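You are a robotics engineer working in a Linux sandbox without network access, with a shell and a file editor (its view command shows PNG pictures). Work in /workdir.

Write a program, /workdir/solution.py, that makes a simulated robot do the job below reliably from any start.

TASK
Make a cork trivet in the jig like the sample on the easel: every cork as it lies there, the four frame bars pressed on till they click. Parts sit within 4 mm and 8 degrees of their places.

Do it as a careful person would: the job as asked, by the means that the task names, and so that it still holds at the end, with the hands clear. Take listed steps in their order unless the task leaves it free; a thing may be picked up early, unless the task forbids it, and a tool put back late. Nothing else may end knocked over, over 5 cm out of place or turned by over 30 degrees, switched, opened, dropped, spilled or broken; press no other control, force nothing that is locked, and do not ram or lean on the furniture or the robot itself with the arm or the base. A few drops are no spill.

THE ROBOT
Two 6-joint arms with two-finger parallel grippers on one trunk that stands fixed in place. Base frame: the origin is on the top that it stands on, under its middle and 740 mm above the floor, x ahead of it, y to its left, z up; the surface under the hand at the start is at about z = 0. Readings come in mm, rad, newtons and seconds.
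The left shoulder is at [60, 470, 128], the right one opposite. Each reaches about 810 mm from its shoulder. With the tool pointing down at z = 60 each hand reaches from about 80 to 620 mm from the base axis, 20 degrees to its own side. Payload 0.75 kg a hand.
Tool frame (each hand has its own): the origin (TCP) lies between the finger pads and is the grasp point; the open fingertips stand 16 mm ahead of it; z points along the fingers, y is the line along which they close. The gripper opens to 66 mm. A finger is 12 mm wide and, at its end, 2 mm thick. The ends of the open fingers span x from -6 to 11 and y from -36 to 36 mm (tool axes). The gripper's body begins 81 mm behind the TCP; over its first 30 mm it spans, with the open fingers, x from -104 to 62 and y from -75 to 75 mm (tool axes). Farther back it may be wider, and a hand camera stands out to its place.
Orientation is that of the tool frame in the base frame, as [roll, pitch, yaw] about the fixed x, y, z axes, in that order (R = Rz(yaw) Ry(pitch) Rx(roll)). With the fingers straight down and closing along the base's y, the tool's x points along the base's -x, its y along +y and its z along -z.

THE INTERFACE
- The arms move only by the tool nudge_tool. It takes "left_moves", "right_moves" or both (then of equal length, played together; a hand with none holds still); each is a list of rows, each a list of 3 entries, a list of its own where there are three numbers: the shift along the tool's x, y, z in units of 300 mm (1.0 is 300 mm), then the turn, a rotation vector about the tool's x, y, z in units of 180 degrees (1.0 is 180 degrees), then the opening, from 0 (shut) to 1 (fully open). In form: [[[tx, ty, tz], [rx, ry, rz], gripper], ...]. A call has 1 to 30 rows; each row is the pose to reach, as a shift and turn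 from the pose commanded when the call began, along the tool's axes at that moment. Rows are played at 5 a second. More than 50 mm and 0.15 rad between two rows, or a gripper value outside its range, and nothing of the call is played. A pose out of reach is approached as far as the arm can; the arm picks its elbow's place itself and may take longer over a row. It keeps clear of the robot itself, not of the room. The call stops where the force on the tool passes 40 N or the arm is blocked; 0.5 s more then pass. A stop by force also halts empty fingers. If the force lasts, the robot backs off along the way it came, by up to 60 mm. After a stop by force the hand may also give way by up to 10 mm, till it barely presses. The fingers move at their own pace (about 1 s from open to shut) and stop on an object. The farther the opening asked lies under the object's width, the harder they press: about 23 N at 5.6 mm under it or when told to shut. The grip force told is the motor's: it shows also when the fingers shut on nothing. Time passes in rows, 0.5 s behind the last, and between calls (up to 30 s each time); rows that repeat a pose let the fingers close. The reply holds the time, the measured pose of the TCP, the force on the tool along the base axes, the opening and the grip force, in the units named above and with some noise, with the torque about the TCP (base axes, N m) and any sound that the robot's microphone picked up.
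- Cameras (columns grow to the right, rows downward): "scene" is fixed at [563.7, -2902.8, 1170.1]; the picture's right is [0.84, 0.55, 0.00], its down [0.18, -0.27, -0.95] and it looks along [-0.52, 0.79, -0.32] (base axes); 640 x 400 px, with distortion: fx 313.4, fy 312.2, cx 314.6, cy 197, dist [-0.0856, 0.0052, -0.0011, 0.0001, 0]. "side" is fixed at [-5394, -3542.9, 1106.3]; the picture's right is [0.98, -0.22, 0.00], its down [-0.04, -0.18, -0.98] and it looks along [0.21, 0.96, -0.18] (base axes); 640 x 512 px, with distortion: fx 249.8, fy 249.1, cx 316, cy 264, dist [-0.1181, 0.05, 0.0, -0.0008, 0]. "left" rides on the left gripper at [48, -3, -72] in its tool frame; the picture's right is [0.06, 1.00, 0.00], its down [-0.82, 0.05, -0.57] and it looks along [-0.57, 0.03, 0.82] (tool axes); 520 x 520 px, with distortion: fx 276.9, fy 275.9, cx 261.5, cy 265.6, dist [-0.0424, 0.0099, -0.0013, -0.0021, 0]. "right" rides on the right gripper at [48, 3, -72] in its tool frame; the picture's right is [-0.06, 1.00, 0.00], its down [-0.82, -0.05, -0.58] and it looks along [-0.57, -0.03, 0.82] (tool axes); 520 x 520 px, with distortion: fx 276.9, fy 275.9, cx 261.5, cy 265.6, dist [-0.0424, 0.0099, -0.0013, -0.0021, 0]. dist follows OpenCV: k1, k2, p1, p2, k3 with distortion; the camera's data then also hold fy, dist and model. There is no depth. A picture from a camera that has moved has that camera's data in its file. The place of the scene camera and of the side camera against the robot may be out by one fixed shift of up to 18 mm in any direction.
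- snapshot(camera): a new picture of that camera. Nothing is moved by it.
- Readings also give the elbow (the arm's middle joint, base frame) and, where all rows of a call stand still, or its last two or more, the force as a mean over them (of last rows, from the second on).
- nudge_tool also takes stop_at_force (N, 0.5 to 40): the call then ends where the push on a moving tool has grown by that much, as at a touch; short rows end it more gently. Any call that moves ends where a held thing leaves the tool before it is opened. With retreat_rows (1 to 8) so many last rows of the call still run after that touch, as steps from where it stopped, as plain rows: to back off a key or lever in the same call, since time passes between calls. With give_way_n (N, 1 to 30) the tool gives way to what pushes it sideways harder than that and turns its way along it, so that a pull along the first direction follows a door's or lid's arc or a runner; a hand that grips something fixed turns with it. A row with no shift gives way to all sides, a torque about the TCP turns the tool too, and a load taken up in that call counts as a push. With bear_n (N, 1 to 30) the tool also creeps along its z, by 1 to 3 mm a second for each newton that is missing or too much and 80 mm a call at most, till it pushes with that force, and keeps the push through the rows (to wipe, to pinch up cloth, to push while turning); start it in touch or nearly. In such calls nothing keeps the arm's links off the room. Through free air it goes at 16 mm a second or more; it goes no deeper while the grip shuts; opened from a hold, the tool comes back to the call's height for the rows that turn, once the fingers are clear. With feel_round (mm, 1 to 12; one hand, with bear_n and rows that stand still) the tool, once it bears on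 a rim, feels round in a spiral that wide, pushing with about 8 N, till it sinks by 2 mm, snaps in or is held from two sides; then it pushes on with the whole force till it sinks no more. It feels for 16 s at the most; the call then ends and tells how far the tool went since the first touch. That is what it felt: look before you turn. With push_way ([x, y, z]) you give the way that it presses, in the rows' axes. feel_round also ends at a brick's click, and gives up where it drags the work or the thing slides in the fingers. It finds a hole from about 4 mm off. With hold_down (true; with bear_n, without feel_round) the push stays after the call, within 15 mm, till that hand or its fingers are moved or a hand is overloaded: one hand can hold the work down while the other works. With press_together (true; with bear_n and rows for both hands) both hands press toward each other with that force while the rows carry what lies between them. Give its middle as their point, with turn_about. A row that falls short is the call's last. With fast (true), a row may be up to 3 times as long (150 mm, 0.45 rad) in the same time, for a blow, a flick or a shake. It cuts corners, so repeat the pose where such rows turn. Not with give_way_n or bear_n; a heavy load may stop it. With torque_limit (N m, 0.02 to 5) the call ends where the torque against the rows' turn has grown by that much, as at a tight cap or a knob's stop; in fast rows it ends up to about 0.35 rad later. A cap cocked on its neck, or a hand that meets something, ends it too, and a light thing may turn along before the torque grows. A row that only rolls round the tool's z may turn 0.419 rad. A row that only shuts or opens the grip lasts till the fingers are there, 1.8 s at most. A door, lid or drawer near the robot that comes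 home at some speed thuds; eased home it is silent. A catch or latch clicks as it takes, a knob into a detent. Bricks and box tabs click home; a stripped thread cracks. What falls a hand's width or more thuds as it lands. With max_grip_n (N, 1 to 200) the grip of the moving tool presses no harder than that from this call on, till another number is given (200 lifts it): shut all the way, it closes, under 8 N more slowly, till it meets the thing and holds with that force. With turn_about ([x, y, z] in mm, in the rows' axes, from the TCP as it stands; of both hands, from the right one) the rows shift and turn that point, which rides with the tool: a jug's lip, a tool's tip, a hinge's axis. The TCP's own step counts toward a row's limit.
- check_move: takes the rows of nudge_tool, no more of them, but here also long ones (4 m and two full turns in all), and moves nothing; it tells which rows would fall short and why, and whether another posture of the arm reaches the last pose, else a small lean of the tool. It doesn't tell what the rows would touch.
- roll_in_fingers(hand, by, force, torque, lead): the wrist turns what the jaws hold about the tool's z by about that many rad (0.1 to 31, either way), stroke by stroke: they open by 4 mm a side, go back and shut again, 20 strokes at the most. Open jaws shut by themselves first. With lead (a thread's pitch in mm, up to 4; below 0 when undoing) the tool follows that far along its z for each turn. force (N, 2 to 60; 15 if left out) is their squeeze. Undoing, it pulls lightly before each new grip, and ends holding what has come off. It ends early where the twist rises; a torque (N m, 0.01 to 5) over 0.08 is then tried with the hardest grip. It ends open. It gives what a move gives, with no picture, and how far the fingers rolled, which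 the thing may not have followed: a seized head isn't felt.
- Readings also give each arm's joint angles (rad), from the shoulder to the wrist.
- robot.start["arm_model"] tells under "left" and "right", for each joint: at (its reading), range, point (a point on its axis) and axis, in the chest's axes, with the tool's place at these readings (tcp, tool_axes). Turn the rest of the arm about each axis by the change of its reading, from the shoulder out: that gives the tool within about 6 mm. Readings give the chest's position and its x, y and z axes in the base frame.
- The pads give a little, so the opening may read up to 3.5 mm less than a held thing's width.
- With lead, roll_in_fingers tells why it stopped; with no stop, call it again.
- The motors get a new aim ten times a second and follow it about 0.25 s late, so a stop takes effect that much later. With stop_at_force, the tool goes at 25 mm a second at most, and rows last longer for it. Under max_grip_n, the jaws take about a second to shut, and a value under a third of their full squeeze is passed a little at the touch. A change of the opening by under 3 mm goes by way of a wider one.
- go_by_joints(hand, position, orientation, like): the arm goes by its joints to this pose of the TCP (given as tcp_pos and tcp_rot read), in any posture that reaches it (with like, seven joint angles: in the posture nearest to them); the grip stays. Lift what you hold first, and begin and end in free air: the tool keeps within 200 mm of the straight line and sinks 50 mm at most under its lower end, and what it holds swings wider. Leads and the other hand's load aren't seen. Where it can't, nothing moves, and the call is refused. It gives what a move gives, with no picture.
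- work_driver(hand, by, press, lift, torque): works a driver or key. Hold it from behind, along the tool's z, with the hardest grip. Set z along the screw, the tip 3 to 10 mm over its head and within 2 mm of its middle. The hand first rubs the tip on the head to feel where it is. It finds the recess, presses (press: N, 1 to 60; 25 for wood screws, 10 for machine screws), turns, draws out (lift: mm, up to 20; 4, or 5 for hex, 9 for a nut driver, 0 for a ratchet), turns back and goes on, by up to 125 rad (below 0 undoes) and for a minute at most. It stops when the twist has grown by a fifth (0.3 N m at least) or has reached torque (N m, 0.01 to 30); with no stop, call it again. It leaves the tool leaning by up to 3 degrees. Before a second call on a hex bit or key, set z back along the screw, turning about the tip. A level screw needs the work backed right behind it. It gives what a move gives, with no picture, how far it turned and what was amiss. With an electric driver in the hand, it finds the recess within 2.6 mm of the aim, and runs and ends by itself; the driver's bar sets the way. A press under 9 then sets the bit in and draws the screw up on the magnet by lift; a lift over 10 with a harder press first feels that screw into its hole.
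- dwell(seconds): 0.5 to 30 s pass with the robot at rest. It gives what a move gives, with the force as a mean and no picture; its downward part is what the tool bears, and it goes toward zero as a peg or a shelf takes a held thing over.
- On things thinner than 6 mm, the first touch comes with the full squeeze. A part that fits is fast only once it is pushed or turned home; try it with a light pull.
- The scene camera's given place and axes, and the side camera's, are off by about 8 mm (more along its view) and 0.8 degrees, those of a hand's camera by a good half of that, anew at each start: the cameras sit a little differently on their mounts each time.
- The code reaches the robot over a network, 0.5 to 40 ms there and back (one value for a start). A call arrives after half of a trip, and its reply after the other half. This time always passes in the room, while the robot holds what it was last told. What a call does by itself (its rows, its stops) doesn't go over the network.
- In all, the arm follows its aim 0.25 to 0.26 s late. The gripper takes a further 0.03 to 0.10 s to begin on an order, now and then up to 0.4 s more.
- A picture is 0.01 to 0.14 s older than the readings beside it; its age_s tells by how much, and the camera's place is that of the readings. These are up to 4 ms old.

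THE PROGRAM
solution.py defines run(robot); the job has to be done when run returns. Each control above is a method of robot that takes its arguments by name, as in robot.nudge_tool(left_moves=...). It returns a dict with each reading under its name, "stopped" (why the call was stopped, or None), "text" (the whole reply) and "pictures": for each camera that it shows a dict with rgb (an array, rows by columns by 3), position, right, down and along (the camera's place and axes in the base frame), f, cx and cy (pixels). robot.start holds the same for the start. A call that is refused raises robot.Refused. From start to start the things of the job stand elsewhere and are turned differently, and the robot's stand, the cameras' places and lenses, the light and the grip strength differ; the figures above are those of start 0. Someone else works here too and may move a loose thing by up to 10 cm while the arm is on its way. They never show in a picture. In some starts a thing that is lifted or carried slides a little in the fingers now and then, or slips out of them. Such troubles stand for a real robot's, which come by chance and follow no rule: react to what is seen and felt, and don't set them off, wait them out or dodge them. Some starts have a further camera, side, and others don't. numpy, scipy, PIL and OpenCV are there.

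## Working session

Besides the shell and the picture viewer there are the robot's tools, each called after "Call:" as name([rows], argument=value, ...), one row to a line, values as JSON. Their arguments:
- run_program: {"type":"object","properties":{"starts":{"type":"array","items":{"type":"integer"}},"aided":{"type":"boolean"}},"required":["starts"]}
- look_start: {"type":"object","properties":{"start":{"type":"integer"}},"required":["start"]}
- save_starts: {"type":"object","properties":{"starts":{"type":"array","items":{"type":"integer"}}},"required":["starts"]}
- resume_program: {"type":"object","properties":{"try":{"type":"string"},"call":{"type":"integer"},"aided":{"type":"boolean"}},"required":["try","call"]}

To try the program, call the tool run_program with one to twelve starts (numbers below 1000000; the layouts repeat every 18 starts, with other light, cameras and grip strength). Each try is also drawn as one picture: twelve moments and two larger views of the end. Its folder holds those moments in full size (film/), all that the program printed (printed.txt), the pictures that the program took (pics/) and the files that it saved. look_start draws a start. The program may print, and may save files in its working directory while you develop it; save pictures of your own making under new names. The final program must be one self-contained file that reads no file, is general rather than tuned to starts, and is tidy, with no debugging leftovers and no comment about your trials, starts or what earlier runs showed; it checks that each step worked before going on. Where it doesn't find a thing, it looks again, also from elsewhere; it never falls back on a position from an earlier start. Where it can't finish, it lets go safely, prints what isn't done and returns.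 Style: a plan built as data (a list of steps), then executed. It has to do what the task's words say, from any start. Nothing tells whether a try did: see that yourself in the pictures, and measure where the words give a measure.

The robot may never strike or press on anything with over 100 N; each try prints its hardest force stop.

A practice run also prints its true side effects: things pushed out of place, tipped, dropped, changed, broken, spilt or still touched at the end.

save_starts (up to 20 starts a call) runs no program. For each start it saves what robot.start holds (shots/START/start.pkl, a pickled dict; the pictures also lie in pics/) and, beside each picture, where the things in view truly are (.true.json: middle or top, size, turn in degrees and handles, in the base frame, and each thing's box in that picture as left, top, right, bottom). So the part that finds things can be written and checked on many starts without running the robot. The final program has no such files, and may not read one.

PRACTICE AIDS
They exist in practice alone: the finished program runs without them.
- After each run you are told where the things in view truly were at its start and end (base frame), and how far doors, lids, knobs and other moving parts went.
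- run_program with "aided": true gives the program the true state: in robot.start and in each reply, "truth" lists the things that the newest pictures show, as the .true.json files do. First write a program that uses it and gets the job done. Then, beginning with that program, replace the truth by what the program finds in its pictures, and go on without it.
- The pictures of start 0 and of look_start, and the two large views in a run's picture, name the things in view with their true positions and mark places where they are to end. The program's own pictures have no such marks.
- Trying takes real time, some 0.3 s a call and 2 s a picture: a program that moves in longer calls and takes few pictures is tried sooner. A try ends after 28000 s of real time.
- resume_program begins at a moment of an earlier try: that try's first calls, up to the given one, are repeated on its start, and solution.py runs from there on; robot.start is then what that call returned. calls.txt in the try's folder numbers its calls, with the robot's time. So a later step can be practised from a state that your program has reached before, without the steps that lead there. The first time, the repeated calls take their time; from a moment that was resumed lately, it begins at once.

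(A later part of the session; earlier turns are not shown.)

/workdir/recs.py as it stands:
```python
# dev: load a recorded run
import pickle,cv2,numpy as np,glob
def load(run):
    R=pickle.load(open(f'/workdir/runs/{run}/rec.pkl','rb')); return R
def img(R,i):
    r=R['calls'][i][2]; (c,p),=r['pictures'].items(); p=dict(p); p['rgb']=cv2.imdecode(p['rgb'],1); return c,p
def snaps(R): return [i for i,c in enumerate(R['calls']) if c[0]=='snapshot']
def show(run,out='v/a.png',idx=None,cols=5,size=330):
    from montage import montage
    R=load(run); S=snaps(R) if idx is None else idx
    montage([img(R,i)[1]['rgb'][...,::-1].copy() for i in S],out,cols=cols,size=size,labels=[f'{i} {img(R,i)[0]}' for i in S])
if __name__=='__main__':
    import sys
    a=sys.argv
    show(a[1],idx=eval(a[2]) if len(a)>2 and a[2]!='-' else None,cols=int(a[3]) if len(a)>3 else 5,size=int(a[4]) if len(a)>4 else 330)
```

```bash
cd /workdir; cp solution.py runs/019_start8/sol_dev.py; grep -v settle runs/019_start8/log.txt | cut -c1-170 | sed -n '1,45p'; echo ...; grep -v settle runs/019_start8/log.txt | cut -c1-170 | awk '/STEP standing/,0'
```

```text
[-1 0s] STEP finding the jig, the sample and the parts None
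[13 18s] see board 219 [-1.22  0.05  2.03 -0.05  0.06 -0.01]
[15 22s] see board 301 [ 0.67 -2.62 -3.98 -0.03  0.05 -0.01]
[17 24s] see board 306 [ 1.22 -0.33  0.49 -0.    0.01  0.01]
[19 28s] see board 302 [-0.86 -0.96  0.29  0.01 -0.01  0.02]
[28 40s] see board 237 [-0.32 -0.83  2.12  0.04  0.1   0.01]
[30 44s] see board 324 [ 0.18  0.33 -0.46  0.02  0.02  0.01]
[32 47s] see board 314 [ 0.42  1.08  0.51  0.   -0.   -0.01]
[34 51s] see board 332 [ 0.35 -0.84 -0.8   0.01 -0.    0.01]
[36 58s] see board 186 [-0.56 -1.02 -2.37  0.   -0.    0.  ]
[38 62s] see board 176 [-0.44  0.05 -0.21  0.01  0.    0.  ]
[41 72s] see board 166 [ 1.49  0.57 -1.13  0.   -0.    0.  ]
[43 76s] see board 157 [ 0.11  0.23 -0.04  0.   -0.   -0.  ]
[43 76s]   noted s(520,-277)80 r(298,-271)79 r(244,-280)78 r(232,-217)77 g(154,-172)73 p(169,350)72 s(400,-301)71 r(286,-208)70 p(226,347)66 l(379,308)64 l(502,242)64 p(2
[43 76s] pegs [817.74  97.6 ]
[43 76s] plan rrrrppppppppgssssllll [268.9    2.91] [ 506. -102.]
[43 76s] STEP laying the middle cork of the far left quarter red
[43 76s]   move right 0.13 True [ 286.   -208.37   18.  ] 0.70
[46 94s]   measure red 1 [0.92 0.92 0.9  1.   0.62 0.92] [ 0.93 -0.35 -4.69  0.   -0.   -0.02]
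[48 96s]   measure red 1 [0.92 0.92 1.   0.9  0.71 0.92] [ 0.06 -0.23  0.16  0.    0.    0.  ]
[52 102s]   gripped 43.00 [-1.5  -1.31 -0.88]
[55 106s]   measure red 6 [0.81 0.92 0.5  0.74] [ 2.85 -0.06 -0.28  0.    0.   -0.  ]
[55 106s]   board 68 0 [-1.44  0.48 -1.13  0.   -0.    0.  ]
[58 108s]   measure red 6 [0.73 0.92 0.33 0.64] [ 0.07  0.21 -0.2   0.    0.   -0.  ]
[58 108s]   board 77 0 [-1.22  0.27 -0.94  0.   -0.    0.  ]
[62 113s]   down [-0.23  0.4   0.78]
[67 118s]   board 98 0 [-1.32  0.49 -0.78  0.01 -0.    0.  ]
[67 118s]   measure red 3 [0.75 0.62] [ 0.07  0.27  0.01 -0.    0.   -0.  ]
[67 118s]   sits laying the middle cork of the far left quarter [ 0.07  0.27  0.01 -0.    0.   -0.  ]
[67 118s] STEP laying the middle cork of the near left quarter red
[67 118s]   move right 0.04 True [ 232.   -217.37   18.  ] 0.77
[69 120s]   measure red 1 [0.92 0.92 0.9  1.   0.67 0.83] [ 0.76 -0.91 -4.34  0.   -0.   -0.02]
[71 122s]   measure red 1 [0.92 0.92 0.9  0.9  0.88 0.92] [ 0.21  0.43  0.01  0.   -0.   -0.  ]
[73 125s]   gripped 43.10 [ 0.84  0.4  -0.43]
[76 130s]   measure red 6 [0.77 0.81 0.83 0.52] [-0.22 -0.3  -0.46  0.    0.   -0.  ]
[76 130s]   board 67 0 [-0.74  0.01 -0.6   0.01  0.   -0.  ]
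[78 131s]   measure red 6 [0.81 0.77 0.58 0.48] [ 0.22  0.11 -0.4   0.    0.   -0.  ]
[78 131s]   board 76 0 [-0.91 -0.49 -1.1   0.01 -0.    0.  ]
[80 134s]   down [0.35 0.33 0.71]
[85 139s]   board 104 0 [-0.75 -0.01 -0.49  0.01  0.    0.  ]
[85 139s]   measure red 3 [0.75 0.62] [ 0.05  0.87 -0.06  0.   -0.   -0.01]
[85 139s]   sits laying the middle cork of the near left quarter [ 0.05  0.87 -0.06  0.   -0.   -0.01]
[85 139s] STEP laying the middle cork of the near right quarter red
[85 139s]   move right 0.06 True [ 298.   -271.37   18.  ] 0.79
[87 142s]   measure red 6 [0.92 0.92 1.   1.   0.54 0.96] [ 1.1   1.51 -5.45  0.   -0.   -0.02]
...
[285 380s] STEP standing the gold-capped cork gold
[285 380s]   move right 0.02 True [ 154.   -172.37   13.5 ] 0.73
[288 387s]   measure gold 1 [1. 1.] [ 0.13  0.28 -0.28 -0.    0.    0.  ]
[290 389s]   measure gold 1 [1. 1.] [-0.05  0.26 -0.32  0.    0.    0.  ]
[292 393s]   gripped 23.80 [ 0.65  0.68 -0.82]
[295 396s]   measure gold 1 [0.95 1.  ] [-0.6  -0.35  0.39  0.   -0.   -0.  ]
[295 396s]   board 101 0 [-0.27  0.16 -0.43  0.01 -0.   -0.  ]
[297 398s]   measure gold 1 [0.9 1. ] [-0.04  0.02 -0.06 -0.   -0.    0.  ]
[297 398s]   board 82 0 [-0.47 -0.   -0.97  0.01 -0.    0.  ]
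[302 404s]   down [0.1  0.94 3.73]
[307 408s]   board 114 0 [-0.39  0.07 -0.27  0.    0.   -0.  ]
[307 408s]   measure gold 1 [1.   0.58] [ 0.47  0.18  0.64 -0.    0.   -0.  ]
[307 408s]   sits standing the gold-capped cork [ 0.47  0.18  0.64 -0.    0.   -0.  ]
[307 408s] STEP checking the corks None
[311 414s]   board 131 0 [-0.05 -0.13 -0.33  0.   -0.   -0.  ]
[311 414s]   measure red 3 [0.75 0.71] [-0.04  0.24 -0.01  0.   -0.    0.  ]
[311 414s]   sits laying the middle cork of the far left quarter [-0.04  0.24 -0.01  0.   -0.    0.  ]
[311 414s]   board 131 0 [-0.05 -0.13 -0.33  0.   -0.   -0.  ]
[311 414s]   measure red 1 [0.67 0.88] [ 0.17  1.13 -0.17 -0.   -0.    0.01]
[311 414s]   sits laying the middle cork of the near left quarter [ 0.17  1.13 -0.17 -0.   -0.    0.01]
[311 414s]   board 131 0 [-0.05 -0.13 -0.33  0.   -0.   -0.  ]
[311 414s]   measure red 3 [0.54 0.58] [ 0.13  3.48 -0.09 -0.   -0.    0.01]
[311 414s]   sits laying the middle cork of the near right quarter [ 0.13  3.48 -0.09 -0.   -0.    0.01]
[311 414s]   board 131 0 [-0.05 -0.13 -0.33  0.   -0.   -0.  ]
[311 414s]   measure red 3 [0.58 0.62] [-0.03  0.52 -0.07 -0.    0.   -0.  ]
[311 414s]   sits laying the middle cork of the far right quarter [-0.03  0.52 -0.07 -0.    0.   -0.  ]
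[311 414s]   board 131 0 [-0.05 -0.13 -0.33  0.   -0.   -0.  ]
[311 414s]   measure pale 1 [1. 1.] [-0.07  0.71 -0.13 -0.    0.   -0.  ]
[311 414s]   sits laying the outer cork of the far left quarter [-0.07  0.71 -0.13 -0.    0.   -0.  ]
[311 414s]   board 131 0 [-0.05 -0.13 -0.33  0.   -0.   -0.  ]
[311 414s]   measure pale 1 [1.   0.83] [ 0.21  2.06 -0.59 -0.   -0.    0.  ]
[311 414s]   sits laying the outer cork of the near left quarter [ 0.21  2.06 -0.59 -0.   -0.    0.  ]
[311 414s]   board 131 0 [-0.05 -0.13 -0.33  0.   -0.   -0.  ]
[311 414s]   measure pale 1 [1.   0.89] [ 0.29  1.95 -0.92 -0.   -0.    0.  ]
[311 414s]   sits laying the outer cork of the near right quarter [ 0.29  1.95 -0.92 -0.   -0.    0.  ]
[311 414s]   board 131 0 [-0.05 -0.13 -0.33  0.   -0.   -0.  ]
[311 414s]   measure pale 1 [1.   0.77] [-0.19  2.27 -0.35 -0.    0.   -0.01]
[311 414s]   sits laying the outer cork of the far right quarter [-0.19  2.27 -0.35 -0.    0.   -0.01]
[311 414s]   board 131 0 [-0.05 -0.13 -0.33  0.   -0.   -0.  ]
[311 414s]   measure pale 1 [1.   0.92] [-0.26  2.34 -0.39 -0.    0.   -0.01]
[311 414s]   sits laying the inner cork of the far left quarter [-0.26  2.34 -0.39 -0.    0.   -0.01]
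[311 414s]   board 131 0 [-0.05 -0.13 -0.33  0.   -0.   -0.  ]
[311 414s]   measure pale 1 [1.   0.67] [ 0.08  1.29 -0.83 -0.   -0.    0.01]
[311 414s]   sits laying the inner cork of the near left quarter [ 0.08  1.29 -0.83 -0.   -0.    0.01]
[311 414s]   board 131 0 [-0.05 -0.13 -0.33  0.   -0.   -0.  ]
[311 414s]   measure pale 1 [1.   0.96] [ 0.04  2.73 -0.91 -0.    0.   -0.01]
[311 414s]   sits laying the inner cork of the near right quarter [ 0.04  2.73 -0.91 -0.    0.   -0.01]
[311 414s]   board 131 0 [-0.05 -0.13 -0.33  0.   -0.   -0.  ]
[311 414s]   measure pale 1 [1.   0.92] [-0.16  2.03 -0.27 -0.    0.    0.  ]
[311 414s]   sits laying the inner cork of the far right quarter [-0.16  2.03 -0.27 -0.    0.    0.  ]
[311 414s]   board 131 0 [-0.05 -0.13 -0.33  0.   -0.   -0.  ]
[311 414s]   measure gold 1 [0.88 0.79] [ 1.02  0.4   2.36 -0.   -0.   -0.  ]
[311 414s]   sits standing the gold-capped cork [ 1.02  0.4   2.36 -0.   -0.   -0.  ]
[311 414s] STEP setting the left bar on its pegs short
[311 414s]   move right 0.45 True [ 400.   -301.37    8.  ] 0.71
[313 419s]   measure short 5 [1.   1.   0.   1.   0.86 1.  ] [-1.47 -0.29 -2.64  0.   -0.    0.04]
[315 421s]   measure short 1 [1. 1. 1. 1. 1. 1.] [-0.25 -0.07 -1.54 -0.   -0.    0.  ]
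[317 424s]   gripped 17.10 [ 0.54 -0.62 -0.42]
[319 426s]   measure short 1 [1.   0.97 1.   1.   1.   1.  ] [-0.67  0.01  0.15 -0.    0.    0.  ]
[321 429s]   measure short 1 [1. 1. 1. 1. 1. 1.] [-0.05 -0.05 -0.05 -0.   -0.   -0.  ]
[321 429s]   board 55 0 [-1.78  0.46 -0.65  0.    0.    0.  ]
[325 434s]   measure short 1 [0.93 1.   1.   1.   1.   1.  ] [-0.11  0.    0.18  0.    0.    0.  ]
[325 434s]   board 37 0 [-2.   -0.08  0.79 -0.   -0.    0.  ]
[328 437s]   down [ 0.07 -0.74  6.39]
[329 437s]   measure short 1 [0.98 1.   1.   1.   0.86 1.  ] [ 0.13  0.02 -0.19 -0.   -0.   -0.  ]
[329 437s]   board 49 0 [-2.46  2.82  0.68 -0.   -0.    0.  ]
[329 437s]   bar at [ 0.56 -3.66  6.18 -0.01 -0.   -0.  ] 6.30
[334 442s]   board 96 0 [-1.88  0.33 -0.01  0.   -0.    0.  ]
[334 442s]   measure short 1 [0.85 0.98 1.   1.   1.   0.86] [ 0.16 -1.58  0.71  0.   -0.01  0.  ]
[334 442s]   sits setting the left bar on its pegs [ 0.16 -1.58  0.71  0.   -0.01  0.  ]
[334 442s] STEP pressing the left bar home short
[336 445s]   board 48 40 [-1.73 -0.92  0.04  0.01 -0.    0.  ]
[339 451s] TEXT heard: snap
[339 451s]   press 10 [ 0.6   2.39 -0.16] [5.4, 13.1, 18.2] 1
[341 454s] STEP setting the right bar on its pegs short
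[341 454s]   move right 0.85 True [ 520.   -277.37    8.  ] 0.80
[343 459s]   measure short 1 [1. 1. 1. 1. 1. 1.] [ 1.37  0.09 -2.41 -0.    0.   -0.03]
[343 459s]   replan False inf
[343 459s]   move right 0.96 True [ 522.42 -277.02    5.59] 1.00
[345 461s]   measure short 1 [1. 1. 1. 1. 1. 1.] [ 0.41  0.57 -0.38 -0.   -0.   -0.03]
[347 462s]   measure short 1 [1. 1. 1. 1. 1. 1.] [-0.18 -0.09 -0.45 -0.   -0.    0.  ]
[351 468s]   gripped 17.30 [ 0.9  -0.44  1.79]
[353 470s]   measure short 1 [0.95 1.   1.   1.   1.   1.  ] [ 1.69  0.   -1.98  0.   -0.01  0.  ]
[355 474s]   measure short 1 [0.93 1.   1.   1.   1.   1.  ] [ 0.04 -0.01 -0.01 -0.   -0.   -0.  ]
[355 474s]   board 40 28 [ 2.03 -0.82 -0.01  0.    0.    0.  ]
[357 476s]   measure short 1 [0.95 1.   1.   1.   1.   1.  ] [-0.08  0.    0.06  0.    0.    0.  ]
[357 476s]   board 32 19 [ 1.93  0.15 -0.69  0.    0.    0.  ]
[360 480s]   down [-0.76  0.46  7.39]
[361 480s]   measure short 1 [0.77 1.   1.   1.   1.   1.  ] [ 0.11  0.05 -0.13  0.   -0.   -0.  ]
[361 480s]   board 31 0 [ 1.92 -0.6  -0.15  0.    0.    0.  ]
[361 480s]   bar at [ 0.88 -1.3   6.72 -0.   -0.   -0.01] 6.81
[366 484s]   board 46 26 [ 1.92 -1.05  1.11 -0.01  0.01  0.01]
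[366 484s]   measure short 1 [0.7  1.   1.   1.   0.79 0.93] [ 0.85 -1.55 -1.91 -0.    0.01 -0.01]
[366 484s]   sits setting the right bar on its pegs [ 0.85 -1.55 -1.91 -0.    0.01 -0.01]
[366 484s] STEP pressing the right bar home short
[368 486s]   board 36 62 [ 1.48  1.44 -1.36  0.   -0.   -0.  ]
[371 493s] TEXT heard: snap
[371 493s]   press 10 [ 0.72  0.75 -0.82] [2.9, 1.6, 23.9] 2
[373 495s] STEP setting the far bar on its pegs long
[373 495s]   move left 0.03 True [502.   241.63   8.  ] 0.64
[377 504s]   measure long 1 [1. 1. 1. 1. 1. 1.] [-0.85  0.52 -0.49 -0.   -0.   -0.05]
[379 506s]   measure long 1 [1. 1. 1. 1. 1. 1.] [ 0.35 -0.01 -0.17 -0.   -0.    0.  ]
[381 509s]   gripped 16.90 [0.02 0.26 0.72]
[383 511s]   measure long 1 [1.   1.   1.   1.   0.93 1.  ] [ 0.3  -0.04 -0.24 -0.   -0.    0.  ]
[385 514s]   measure long 1 [0.89 1.   1.   1.   0.71 1.  ] [ 0.01 -0.03  0.05 -0.    0.   -0.  ]
[385 514s]   board 6 34 [ 1.41  0.46 -0.08 -0.   -0.    0.  ]
[389 517s]   measure long 1 [0.95 1.   1.   1.   0.79 1.  ] [-0.02  0.05 -0.18  0.   -0.    0.  ]
[389 517s]   board 3 25 [-0.    0.62  0.29  0.   -0.    0.  ]
[392 521s] TEXT heard: pop
[392 521s]   down [ 0.21 -0.51 14.67]
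[393 521s]   measure long 1 [0.88 0.98 1.   1.   0.71 1.  ] [-0.06  0.04 -0.78 -0.01 -0.01 -0.01]
[393 521s]   board 0 29 [-0.   -0.05 -0.22  0.    0.    0.  ]
[393 521s]   bar at [-0.36  0.31 14.67 -0.01 -0.02 -0.  ] 15.74
[394 522s] TEXT heard: snap
[395 522s]   measure long 1 [0.79 1.   1.   1.   0.86 1.  ] [ 0.01 -0.35  1.36 -0.01  0.02  0.  ]
[395 522s]   board 0 29 [-0.   -0.1   0.36 -0.   -0.    0.  ]
[397 524s]   measure long 1 [0.86 1.   1.   1.   0.64 1.  ] [-0.   -0.08 -0.13 -0.01 -0.   -0.  ]
[397 524s]   board 2 24 [ 1.42 -0.11  0.15  0.   -0.    0.  ]
[404 531s]   down [-0.44  0.07  6.99]
[405 531s]   measure long 1 [0.81 0.98 1.   1.   0.93 1.  ] [ 0.01  0.01  0.23 -0.01 -0.    0.  ]
[405 531s]   board 0 25 [ 0.   -0.43  0.11 -0.   -0.    0.  ]
[405 531s]   bar at [-0.34  0.96  7.26 -0.01 -0.    0.  ] 7.40
[410 536s]   board 16 55 [ 1.59 -0.28  0.41  0.   -0.    0.  ]
[410 536s]   measure long 1 [0.98 1.   1.   1.   0.93 0.86] [-0.35 -1.64  0.69 -0.   -0.01 -0.  ]
[410 536s]   sits setting the far bar on its pegs [-0.35 -1.64  0.69 -0.   -0.01 -0.  ]
[410 536s] STEP pressing the far bar home long
[412 537s]   board 8 71 [-0.06 -0.31 -0.25 -0.   -0.01  0.  ]
[417 545s] TEXT heard: snap
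[417 545s]   press 10 [ 0.52 -0.98 -1.08] [7.1, -11.1, 18.4] 4
[419 548s] STEP setting the near bar on its pegs long
[419 548s]   move left 0.16 True [379.   307.63   8.  ] 0.64
[421 551s]   measure long 1 [1. 1. 1. 1. 1. 1.] [-0.67 -0.79 -0.7   0.   -0.    0.05]
[423 553s]   measure long 1 [1. 1. 1. 1. 1. 1.] [-0.22 -0.22 -0.48  0.   -0.    0.  ]
[425 556s]   gripped 16.90 [-0.51 -1.07 -0.88]
[427 558s]   measure long 1 [0.98 1.   1.   1.   0.86 1.  ] [-1.08 -0.09  1.04 -0.   -0.01 -0.  ]
[429 563s]   measure long 1 [0.9  1.   1.   0.5  0.64 1.  ] [ 0.07  0.05 -0.19 -0.01 -0.   -0.  ]
[429 563s]   board 0 36 [-0.15 -1.35 -0.24 -0.   -0.   -0.  ]
[431 565s]   measure long 1 [0.93 0.96 1.   0.5  0.93 1.  ] [-0.01 -0.06  0.21 -0.    0.01  0.  ]
[431 565s]   board 0 26 [-0.   -1.36 -0.47 -0.   -0.   -0.  ]
[435 570s]   down [ 0.42 -1.86 14.83]
[436 570s]   measure long 1 [0.98 0.98 1.   0.67 0.64 1.  ] [ 0.11  0.17  0.27 -0.   -0.02  0.  ]
[436 570s]   board 0 28 [-0.   -1.69 -0.7  -0.   -0.   -0.  ]
[436 570s]   bar at [-1.45 -0.3  15.12 -0.   -0.01  0.  ] 15.72
[437 571s] TEXT heard: pop
[438 571s]   measure long 1 [0.98 0.95 1.   0.33 0.71 1.  ] [ 0.02  0.04  0.07 -0.   -0.    0.  ]
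[438 571s]   board 0 31 [-0.   -1.73 -0.21 -0.   -0.   -0.  ]
[440 572s]   measure long 1 [0.91 0.96 1.   0.92 0.86 0.5 ] [-0.01 -0.04  0.1  -0.    0.01  0.  ]
[440 572s]   board 2 26 [-0.14 -1.48 -0.37 -0.   -0.   -0.  ]
[443 576s] TEXT heard: snap
[443 576s]   down [-0.23 -0.32 14.39]
[444 576s]   measure long 1 [0.9  1.   1.   0.67 0.64 1.  ] [ 0.1   0.08  0.2  -0.01 -0.01 -0.  ]
[444 576s]   board 0 29 [-0.   -1.52 -0.45 -0.   -0.   -0.  ]
[444 576s]   bar at [-0.13  0.45 14.62 -0.01 -0.01 -0.  ] 15.26
[449 581s]   board 13 58 [-1.39 -1.33  0.33 -0.   -0.   -0.  ]
[449 581s]   measure long 1 [0.8  1.   1.   1.   0.93 0.93] [-0.15 -1.23  0.49  0.   -0.01  0.  ]
[449 581s]   sits setting the near bar on its pegs [-0.15 -1.23  0.49  0.   -0.01  0.  ]
[449 581s] STEP pressing the near bar home long
[451 582s]   board 0 70 [-0.17 -1.74 -0.08 -0.   -0.    0.  ]
[454 588s] TEXT heard: snap
[454 588s]   press 10 [ 0.97 -0.54 -1.89] [2.1, -2.0, 18.5] 6
[456 590s] STEP checking the trivet None
[460 598s]   board 0 114 [ 0.02 -0.58 -0.09  0.   -0.01  0.  ]
[460 598s]   measure red 1 [0.75 0.88] [ 0.05 -0.    0.12  0.    0.    0.  ]
[460 598s]   sits laying the middle cork of the far left quarter [ 0.05 -0.    0.12  0.    0.    0.  ]
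[460 598s]   board 0 114 [ 0.02 -0.58 -0.09  0.   -0.01  0.  ]
[460 598s]   measure red 3 [1. 0.] [-0.01 -0.27  0.05  0.   -0.   -0.  ]
[460 598s]   board 0 113 [-0.12 -0.87 -0.4  -0.   -0.01  0.  ]
[460 598s]   measure red 1 [0.71 0.92] [ 0.03 -0.5   0.07  0.    0.    0.  ]
[460 598s]   sits laying the middle cork of the near left quarter [ 0.03 -0.5   0.07  0.    0.    0.  ]
[460 598s]   board 0 114 [ 0.02 -0.58 -0.09  0.   -0.01  0.  ]
[460 598s]   measure red 1 [1.   0.75] [0.02 0.57 0.14 0.   0.   0.  ]
[460 598s]   sits laying the middle cork of the near right quarter [0.02 0.57 0.14 0.   0.   0.  ]
[460 598s]   board 0 114 [ 0.02 -0.58 -0.09  0.   -0.01  0.  ]
[460 598s]   measure red 1 [0.92 0.67] [-0.09 -0.12  0.06  0.   -0.   -0.  ]
[460 598s]   sits laying the middle cork of the far right quarter [-0.09 -0.12  0.06  0.   -0.   -0.  ]
[460 598s]   board 0 114 [ 0.02 -0.58 -0.09  0.   -0.01  0.  ]
[460 598s]   measure pale 1 [1.   0.96] [-0.12  0.31 -0.4  -0.    0.   -0.01]
[460 598s]   sits laying the outer cork of the far left quarter [-0.12  0.31 -0.4  -0.    0.   -0.01]
[460 598s]   board 0 114 [ 0.02 -0.58 -0.09  0.   -0.01  0.  ]
[460 598s]   measure pale 3 [0.96 0.  ] [-0.02  0.2  -0.05 -0.    0.   -0.01]
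[460 598s]   board 0 113 [-0.12 -0.87 -0.4  -0.   -0.01  0.  ]
[460 598s]   measure pale 1 [1.   0.83] [-0.25  0.14 -0.56 -0.    0.   -0.01]
[460 598s]   sits laying the outer cork of the near left quarter [-0.25  0.14 -0.56 -0.    0.   -0.01]
[460 598s]   board 0 114 [ 0.02 -0.58 -0.09  0.   -0.01  0.  ]
[460 598s]   measure pale 1 [1. 1.] [-0.19  0.57 -0.61 -0.    0.   -0.01]
[460 598s]   sits laying the outer cork of the near right quarter [-0.19  0.57 -0.61 -0.    0.   -0.01]
[460 598s]   board 0 114 [ 0.02 -0.58 -0.09  0.   -0.01  0.  ]
[460 598s]   measure pale 1 [1.   0.96] [-0.12 -0.47 -0.36 -0.    0.   -0.01]
[460 598s]   sits laying the outer cork of the far right quarter [-0.12 -0.47 -0.36 -0.    0.   -0.01]
[460 598s]   board 0 114 [ 0.02 -0.58 -0.09  0.   -0.01  0.  ]
[460 598s]   measure pale 1 [1.   0.96] [-0.2   0.45 -0.61 -0.    0.   -0.01]
[460 598s]   sits laying the inner cork of the far left quarter [-0.2   0.45 -0.61 -0.    0.   -0.01]
[460 598s]   board 0 114 [ 0.02 -0.58 -0.09  0.   -0.01  0.  ]
[460 598s]   measure pale 3 [1.   0.38] [-0.08  0.07  0.    0.   -0.   -0.01]
[460 598s]   board 0 113 [-0.12 -0.87 -0.4  -0.   -0.01  0.  ]
[460 598s]   measure pale 1 [0.92 1.  ] [-0.17 -0.02 -0.4  -0.    0.   -0.01]
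[460 598s]   sits laying the inner cork of the near left quarter [-0.17 -0.02 -0.4  -0.    0.   -0.01]
[460 598s]   board 0 114 [ 0.02 -0.58 -0.09  0.   -0.01  0.  ]
[460 598s]   measure pale 1 [1. 1.] [ 0.04  0.79 -0.53 -0.    0.   -0.  ]
[460 598s]   sits laying the inner cork of the near right quarter [ 0.04  0.79 -0.53 -0.    0.   -0.  ]
[460 598s]   board 0 114 [ 0.02 -0.58 -0.09  0.   -0.01  0.  ]
[460 598s]   measure pale 1 [1.   0.96] [ 0.17 -0.4  -0.52 -0.   -0.    0.01]
[460 598s]   sits laying the inner cork of the far right quarter [ 0.17 -0.4  -0.52 -0.   -0.    0.01]
[460 598s]   board 0 114 [ 0.02 -0.58 -0.09  0.   -0.01  0.  ]
[460 598s]   measure gold 1 [0.92 0.88] [ 1.56  0.58  1.97 -0.    0.   -0.  ]
[460 598s]   sits standing the gold-capped cork [ 1.56  0.58  1.97 -0.    0.   -0.  ]
[460 598s]   board 0 114 [ 0.02 -0.58 -0.09  0.   -0.01  0.  ]
[460 598s]   measure short 1 [0.3  1.   0.   1.   1.   0.71] [ 0.2  -0.54  1.2   0.   -0.01 -0.  ]
[460 598s]   sits setting the left bar on its pegs [ 0.2  -0.54  1.2   0.   -0.01 -0.  ]
[460 598s]   board 0 114 [ 0.02 -0.58 -0.09  0.   -0.01  0.  ]
[460 598s]   measure short 1 [0.5 1.  0.9 1.  0.  1. ] [ 0.03  0.52 -0.95  0.    0.   -0.  ]
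[460 598s]   sits setting the right bar on its pegs [ 0.03  0.52 -0.95  0.    0.   -0.  ]
[460 598s]   board 0 114 [ 0.02 -0.58 -0.09  0.   -0.01  0.  ]
[460 598s]   measure long 1 [0.45 1.   1.   1.   0.   0.79] [ 0.05  0.09 -0.11  0.    0.    0.  ]
[460 598s]   sits setting the far bar on its pegs [ 0.05  0.09 -0.11  0.    0.    0.  ]
[460 598s]   board 0 114 [ 0.02 -0.58 -0.09  0.   -0.01  0.  ]
[460 598s]   measure long 1 [0.17 0.   0.5  0.   0.   0.  ] [ 0.11  1.17  0.3   0.    0.   -0.  ]
[460 598s]   board 0 113 [-0.12 -0.87 -0.4  -0.   -0.01  0.  ]
[460 598s]   measure long 1 [0.16 1.   1.   0.   0.67 0.91] [-0.34  0.04 -0.07  0.   -0.   -0.  ]
[460 598s]   sits setting the near bar on its pegs [-0.34  0.04 -0.07  0.   -0.   -0.  ]
[462 604s] real 702.39 cpu 38.37
```

View /workdir/runs/019_start8/film.png

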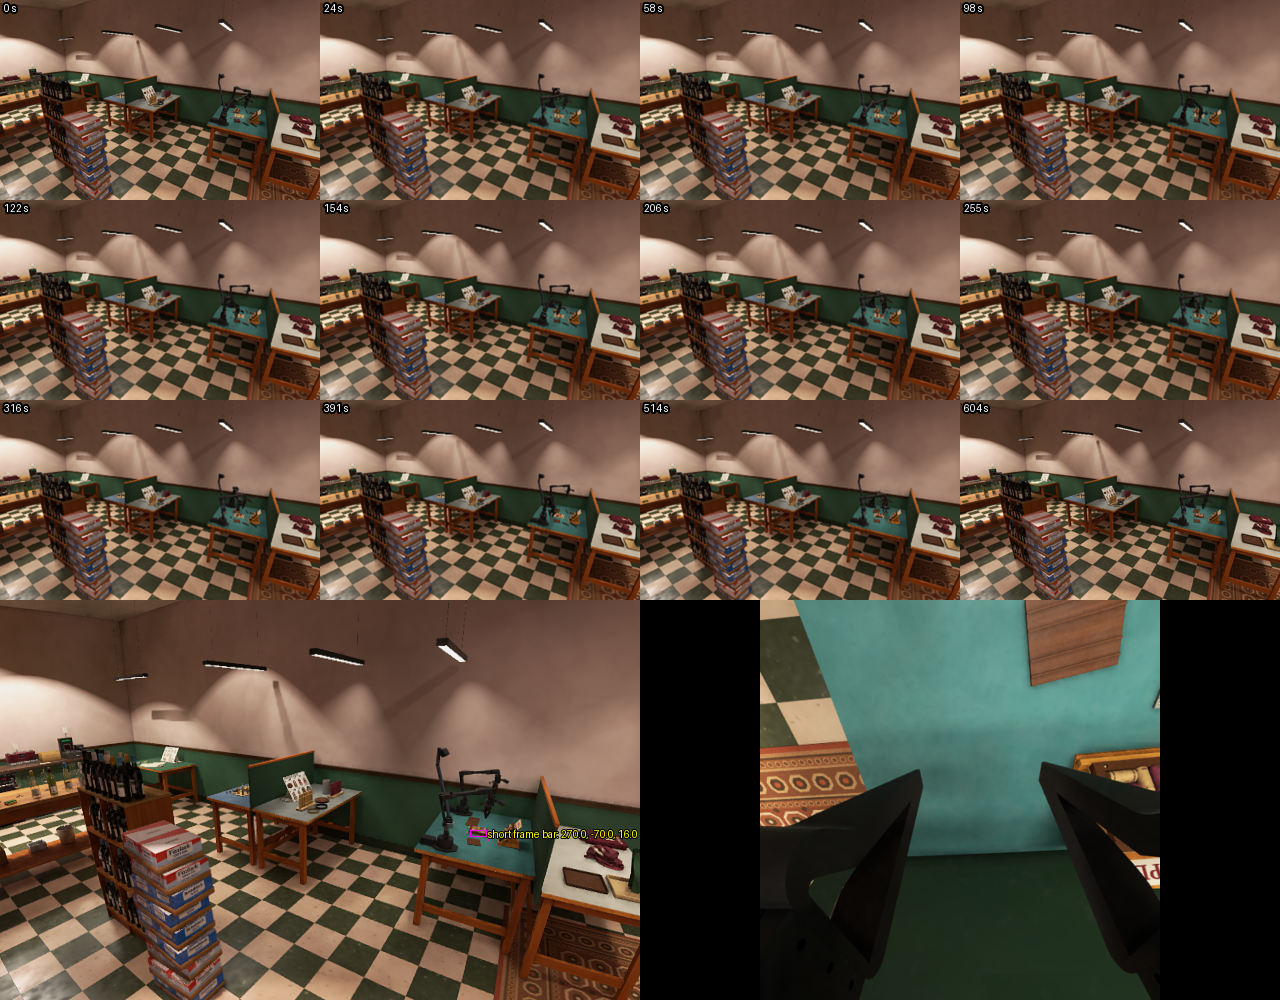

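```bash
cd /workdir; python - <<'E'
from recs import *
R=load('019_start8')
for i in list(range(388,406))+list(range(432,448)):
    n,k,r=R['calls'][i]
    if n!='snapshot': print(i,n,len(k.get('left_moves',[])),r['left_tcp_pos'],r['left_ft_force'],r['left_opening'],r.get('heard'))
print(R['calls'][392][2]['text'])
E
python recs.py 019_start8 "[385,389,393,410,431,436,444,449]" 4 400
```

```text
388 nudge_tool 2 [343.3, 29.0, 55.3] [-1.3, 3.6, -5.0] 16.9 None
390 nudge_tool 6 [335.3, 27.0, 56.5] [13.5, -19.0, -2.2] 16.9 None
391 nudge_tool 2 [334.8, 27.5, 56.9] [12.4, -19.4, -1.1] 16.9 None
392 nudge_tool 4 [335.5, 27.4, 52.0] [3.0, -2.2, 13.7] 17.1 pop
394 nudge_tool 3 [335.3, 26.8, 62.5] [-1.0, 1.4, -8.3] 17.0 snap
396 nudge_tool 3 [341.6, 26.9, 54.8] [2.9, -3.9, 5.5] 17.0 None
398 nudge_tool 4 [335.5, 26.9, 55.2] [14.3, -18.6, -0.8] 17.0 None
399 nudge_tool 2 [335.7, 27.3, 56.2] [-11.1, 17.1, -0.7] 17.0 None
400 nudge_tool 2 [337.1, 25.9, 56.1] [-11.6, 17.0, -2.0] 17.0 None
401 nudge_tool 2 [337.3, 26.3, 56.4] [6.1, -8.0, -5.3] 17.0 None
402 nudge_tool 2 [337.3, 26.4, 56.6] [7.6, -12.7, -2.0] 17.0 None
403 nudge_tool 2 [336.8, 27.0, 54.4] [12.7, -19.3, -0.8] 17.0 None
404 nudge_tool 4 [336.0, 27.3, 43.2] [3.0, -3.3, 4.9] 17.0 None
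432 nudge_tool 5 [196.2, -25.6, 54.5] [-7.1, 19.7, -2.0] 16.9 None
433 nudge_tool 2 [197.1, -25.6, 55.2] [-5.9, 19.8, -1.4] 16.9 None
434 nudge_tool 2 [197.0, -25.6, 55.2] [3.0, -11.7, 3.2] 16.9 None
435 nudge_tool 4 [197.3, -27.8, 50.1] [1.5, -5.2, 15.7] 17.1 None
437 nudge_tool 3 [196.4, -27.4, 61.7] [2.1, -5.5, -6.5] 17.1 pop
439 nudge_tool 3 [189.9, -25.9, 55.4] [7.6, -21.8, -0.9] 17.1 None
441 nudge_tool 5 [194.9, -26.3, 53.4] [-7.0, 18.5, -2.2] 17.1 None
442 nudge_tool 2 [196.6, -26.5, 54.1] [5.7, -22.2, -1.3] 17.1 None
443 nudge_tool 4 [196.7, -26.6, 49.6] [3.6, -6.0, 17.5] 17.2 snap
445 nudge_tool 2 [195.8, -27.4, 43.8] [1.7, -3.0, 5.2] 23.3 None
446 nudge_tool 5 [194.8, -27.5, 65.3] [-1.0, 1.3, -8.6] 23.3 None
447 nudge_tool 3 [194.3, -27.3, 92.0] [-0.6, 1.8, -8.0] 65.3 None
clock: 521.2
left_tcp_pos: [335.5, 27.4, 52.0]
left_tcp_rot: [-3.091, 0.054, 1.618]
left_ft_force: [3.0, -2.2, 13.7]
left_ft_torque: [0.42, 0.36, -0.12]
left_opening: 17.1
left_finger_force: 19.6
left_joint angles: [0.988, 0.648, 0.0, 1.196, 0.073, 1.281, -0.559]
left_elbow: [185.8, 281.4, 335.1]
right_tcp_pos: [320.0, -397.5, 305.4]
right_tcp_rot: [3.046, -0.002, -3.066]
right_ft_force: [3.8, 1.6, 0.0]
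right_ft_torque: [-0.03, -0.06, 0.02]
right_opening: 0.1
right_finger_force: 14.9
right_joint angles: [0.201, -0.276, 0.0, 1.607, 0.098, 1.799, 0.148]
right_elbow: [38.4, -473.3, 431.5]
left joints allow a turn about the tool's z of: [2.443, -3.491]
chest position: [-0.0, -0.0, 127.8]
chest axes: [[1.0, 0.0, 0.0001], [0.0, 1.0, 0.0], [-0.0001, 0.0, 1.0]]
heard: pop
```

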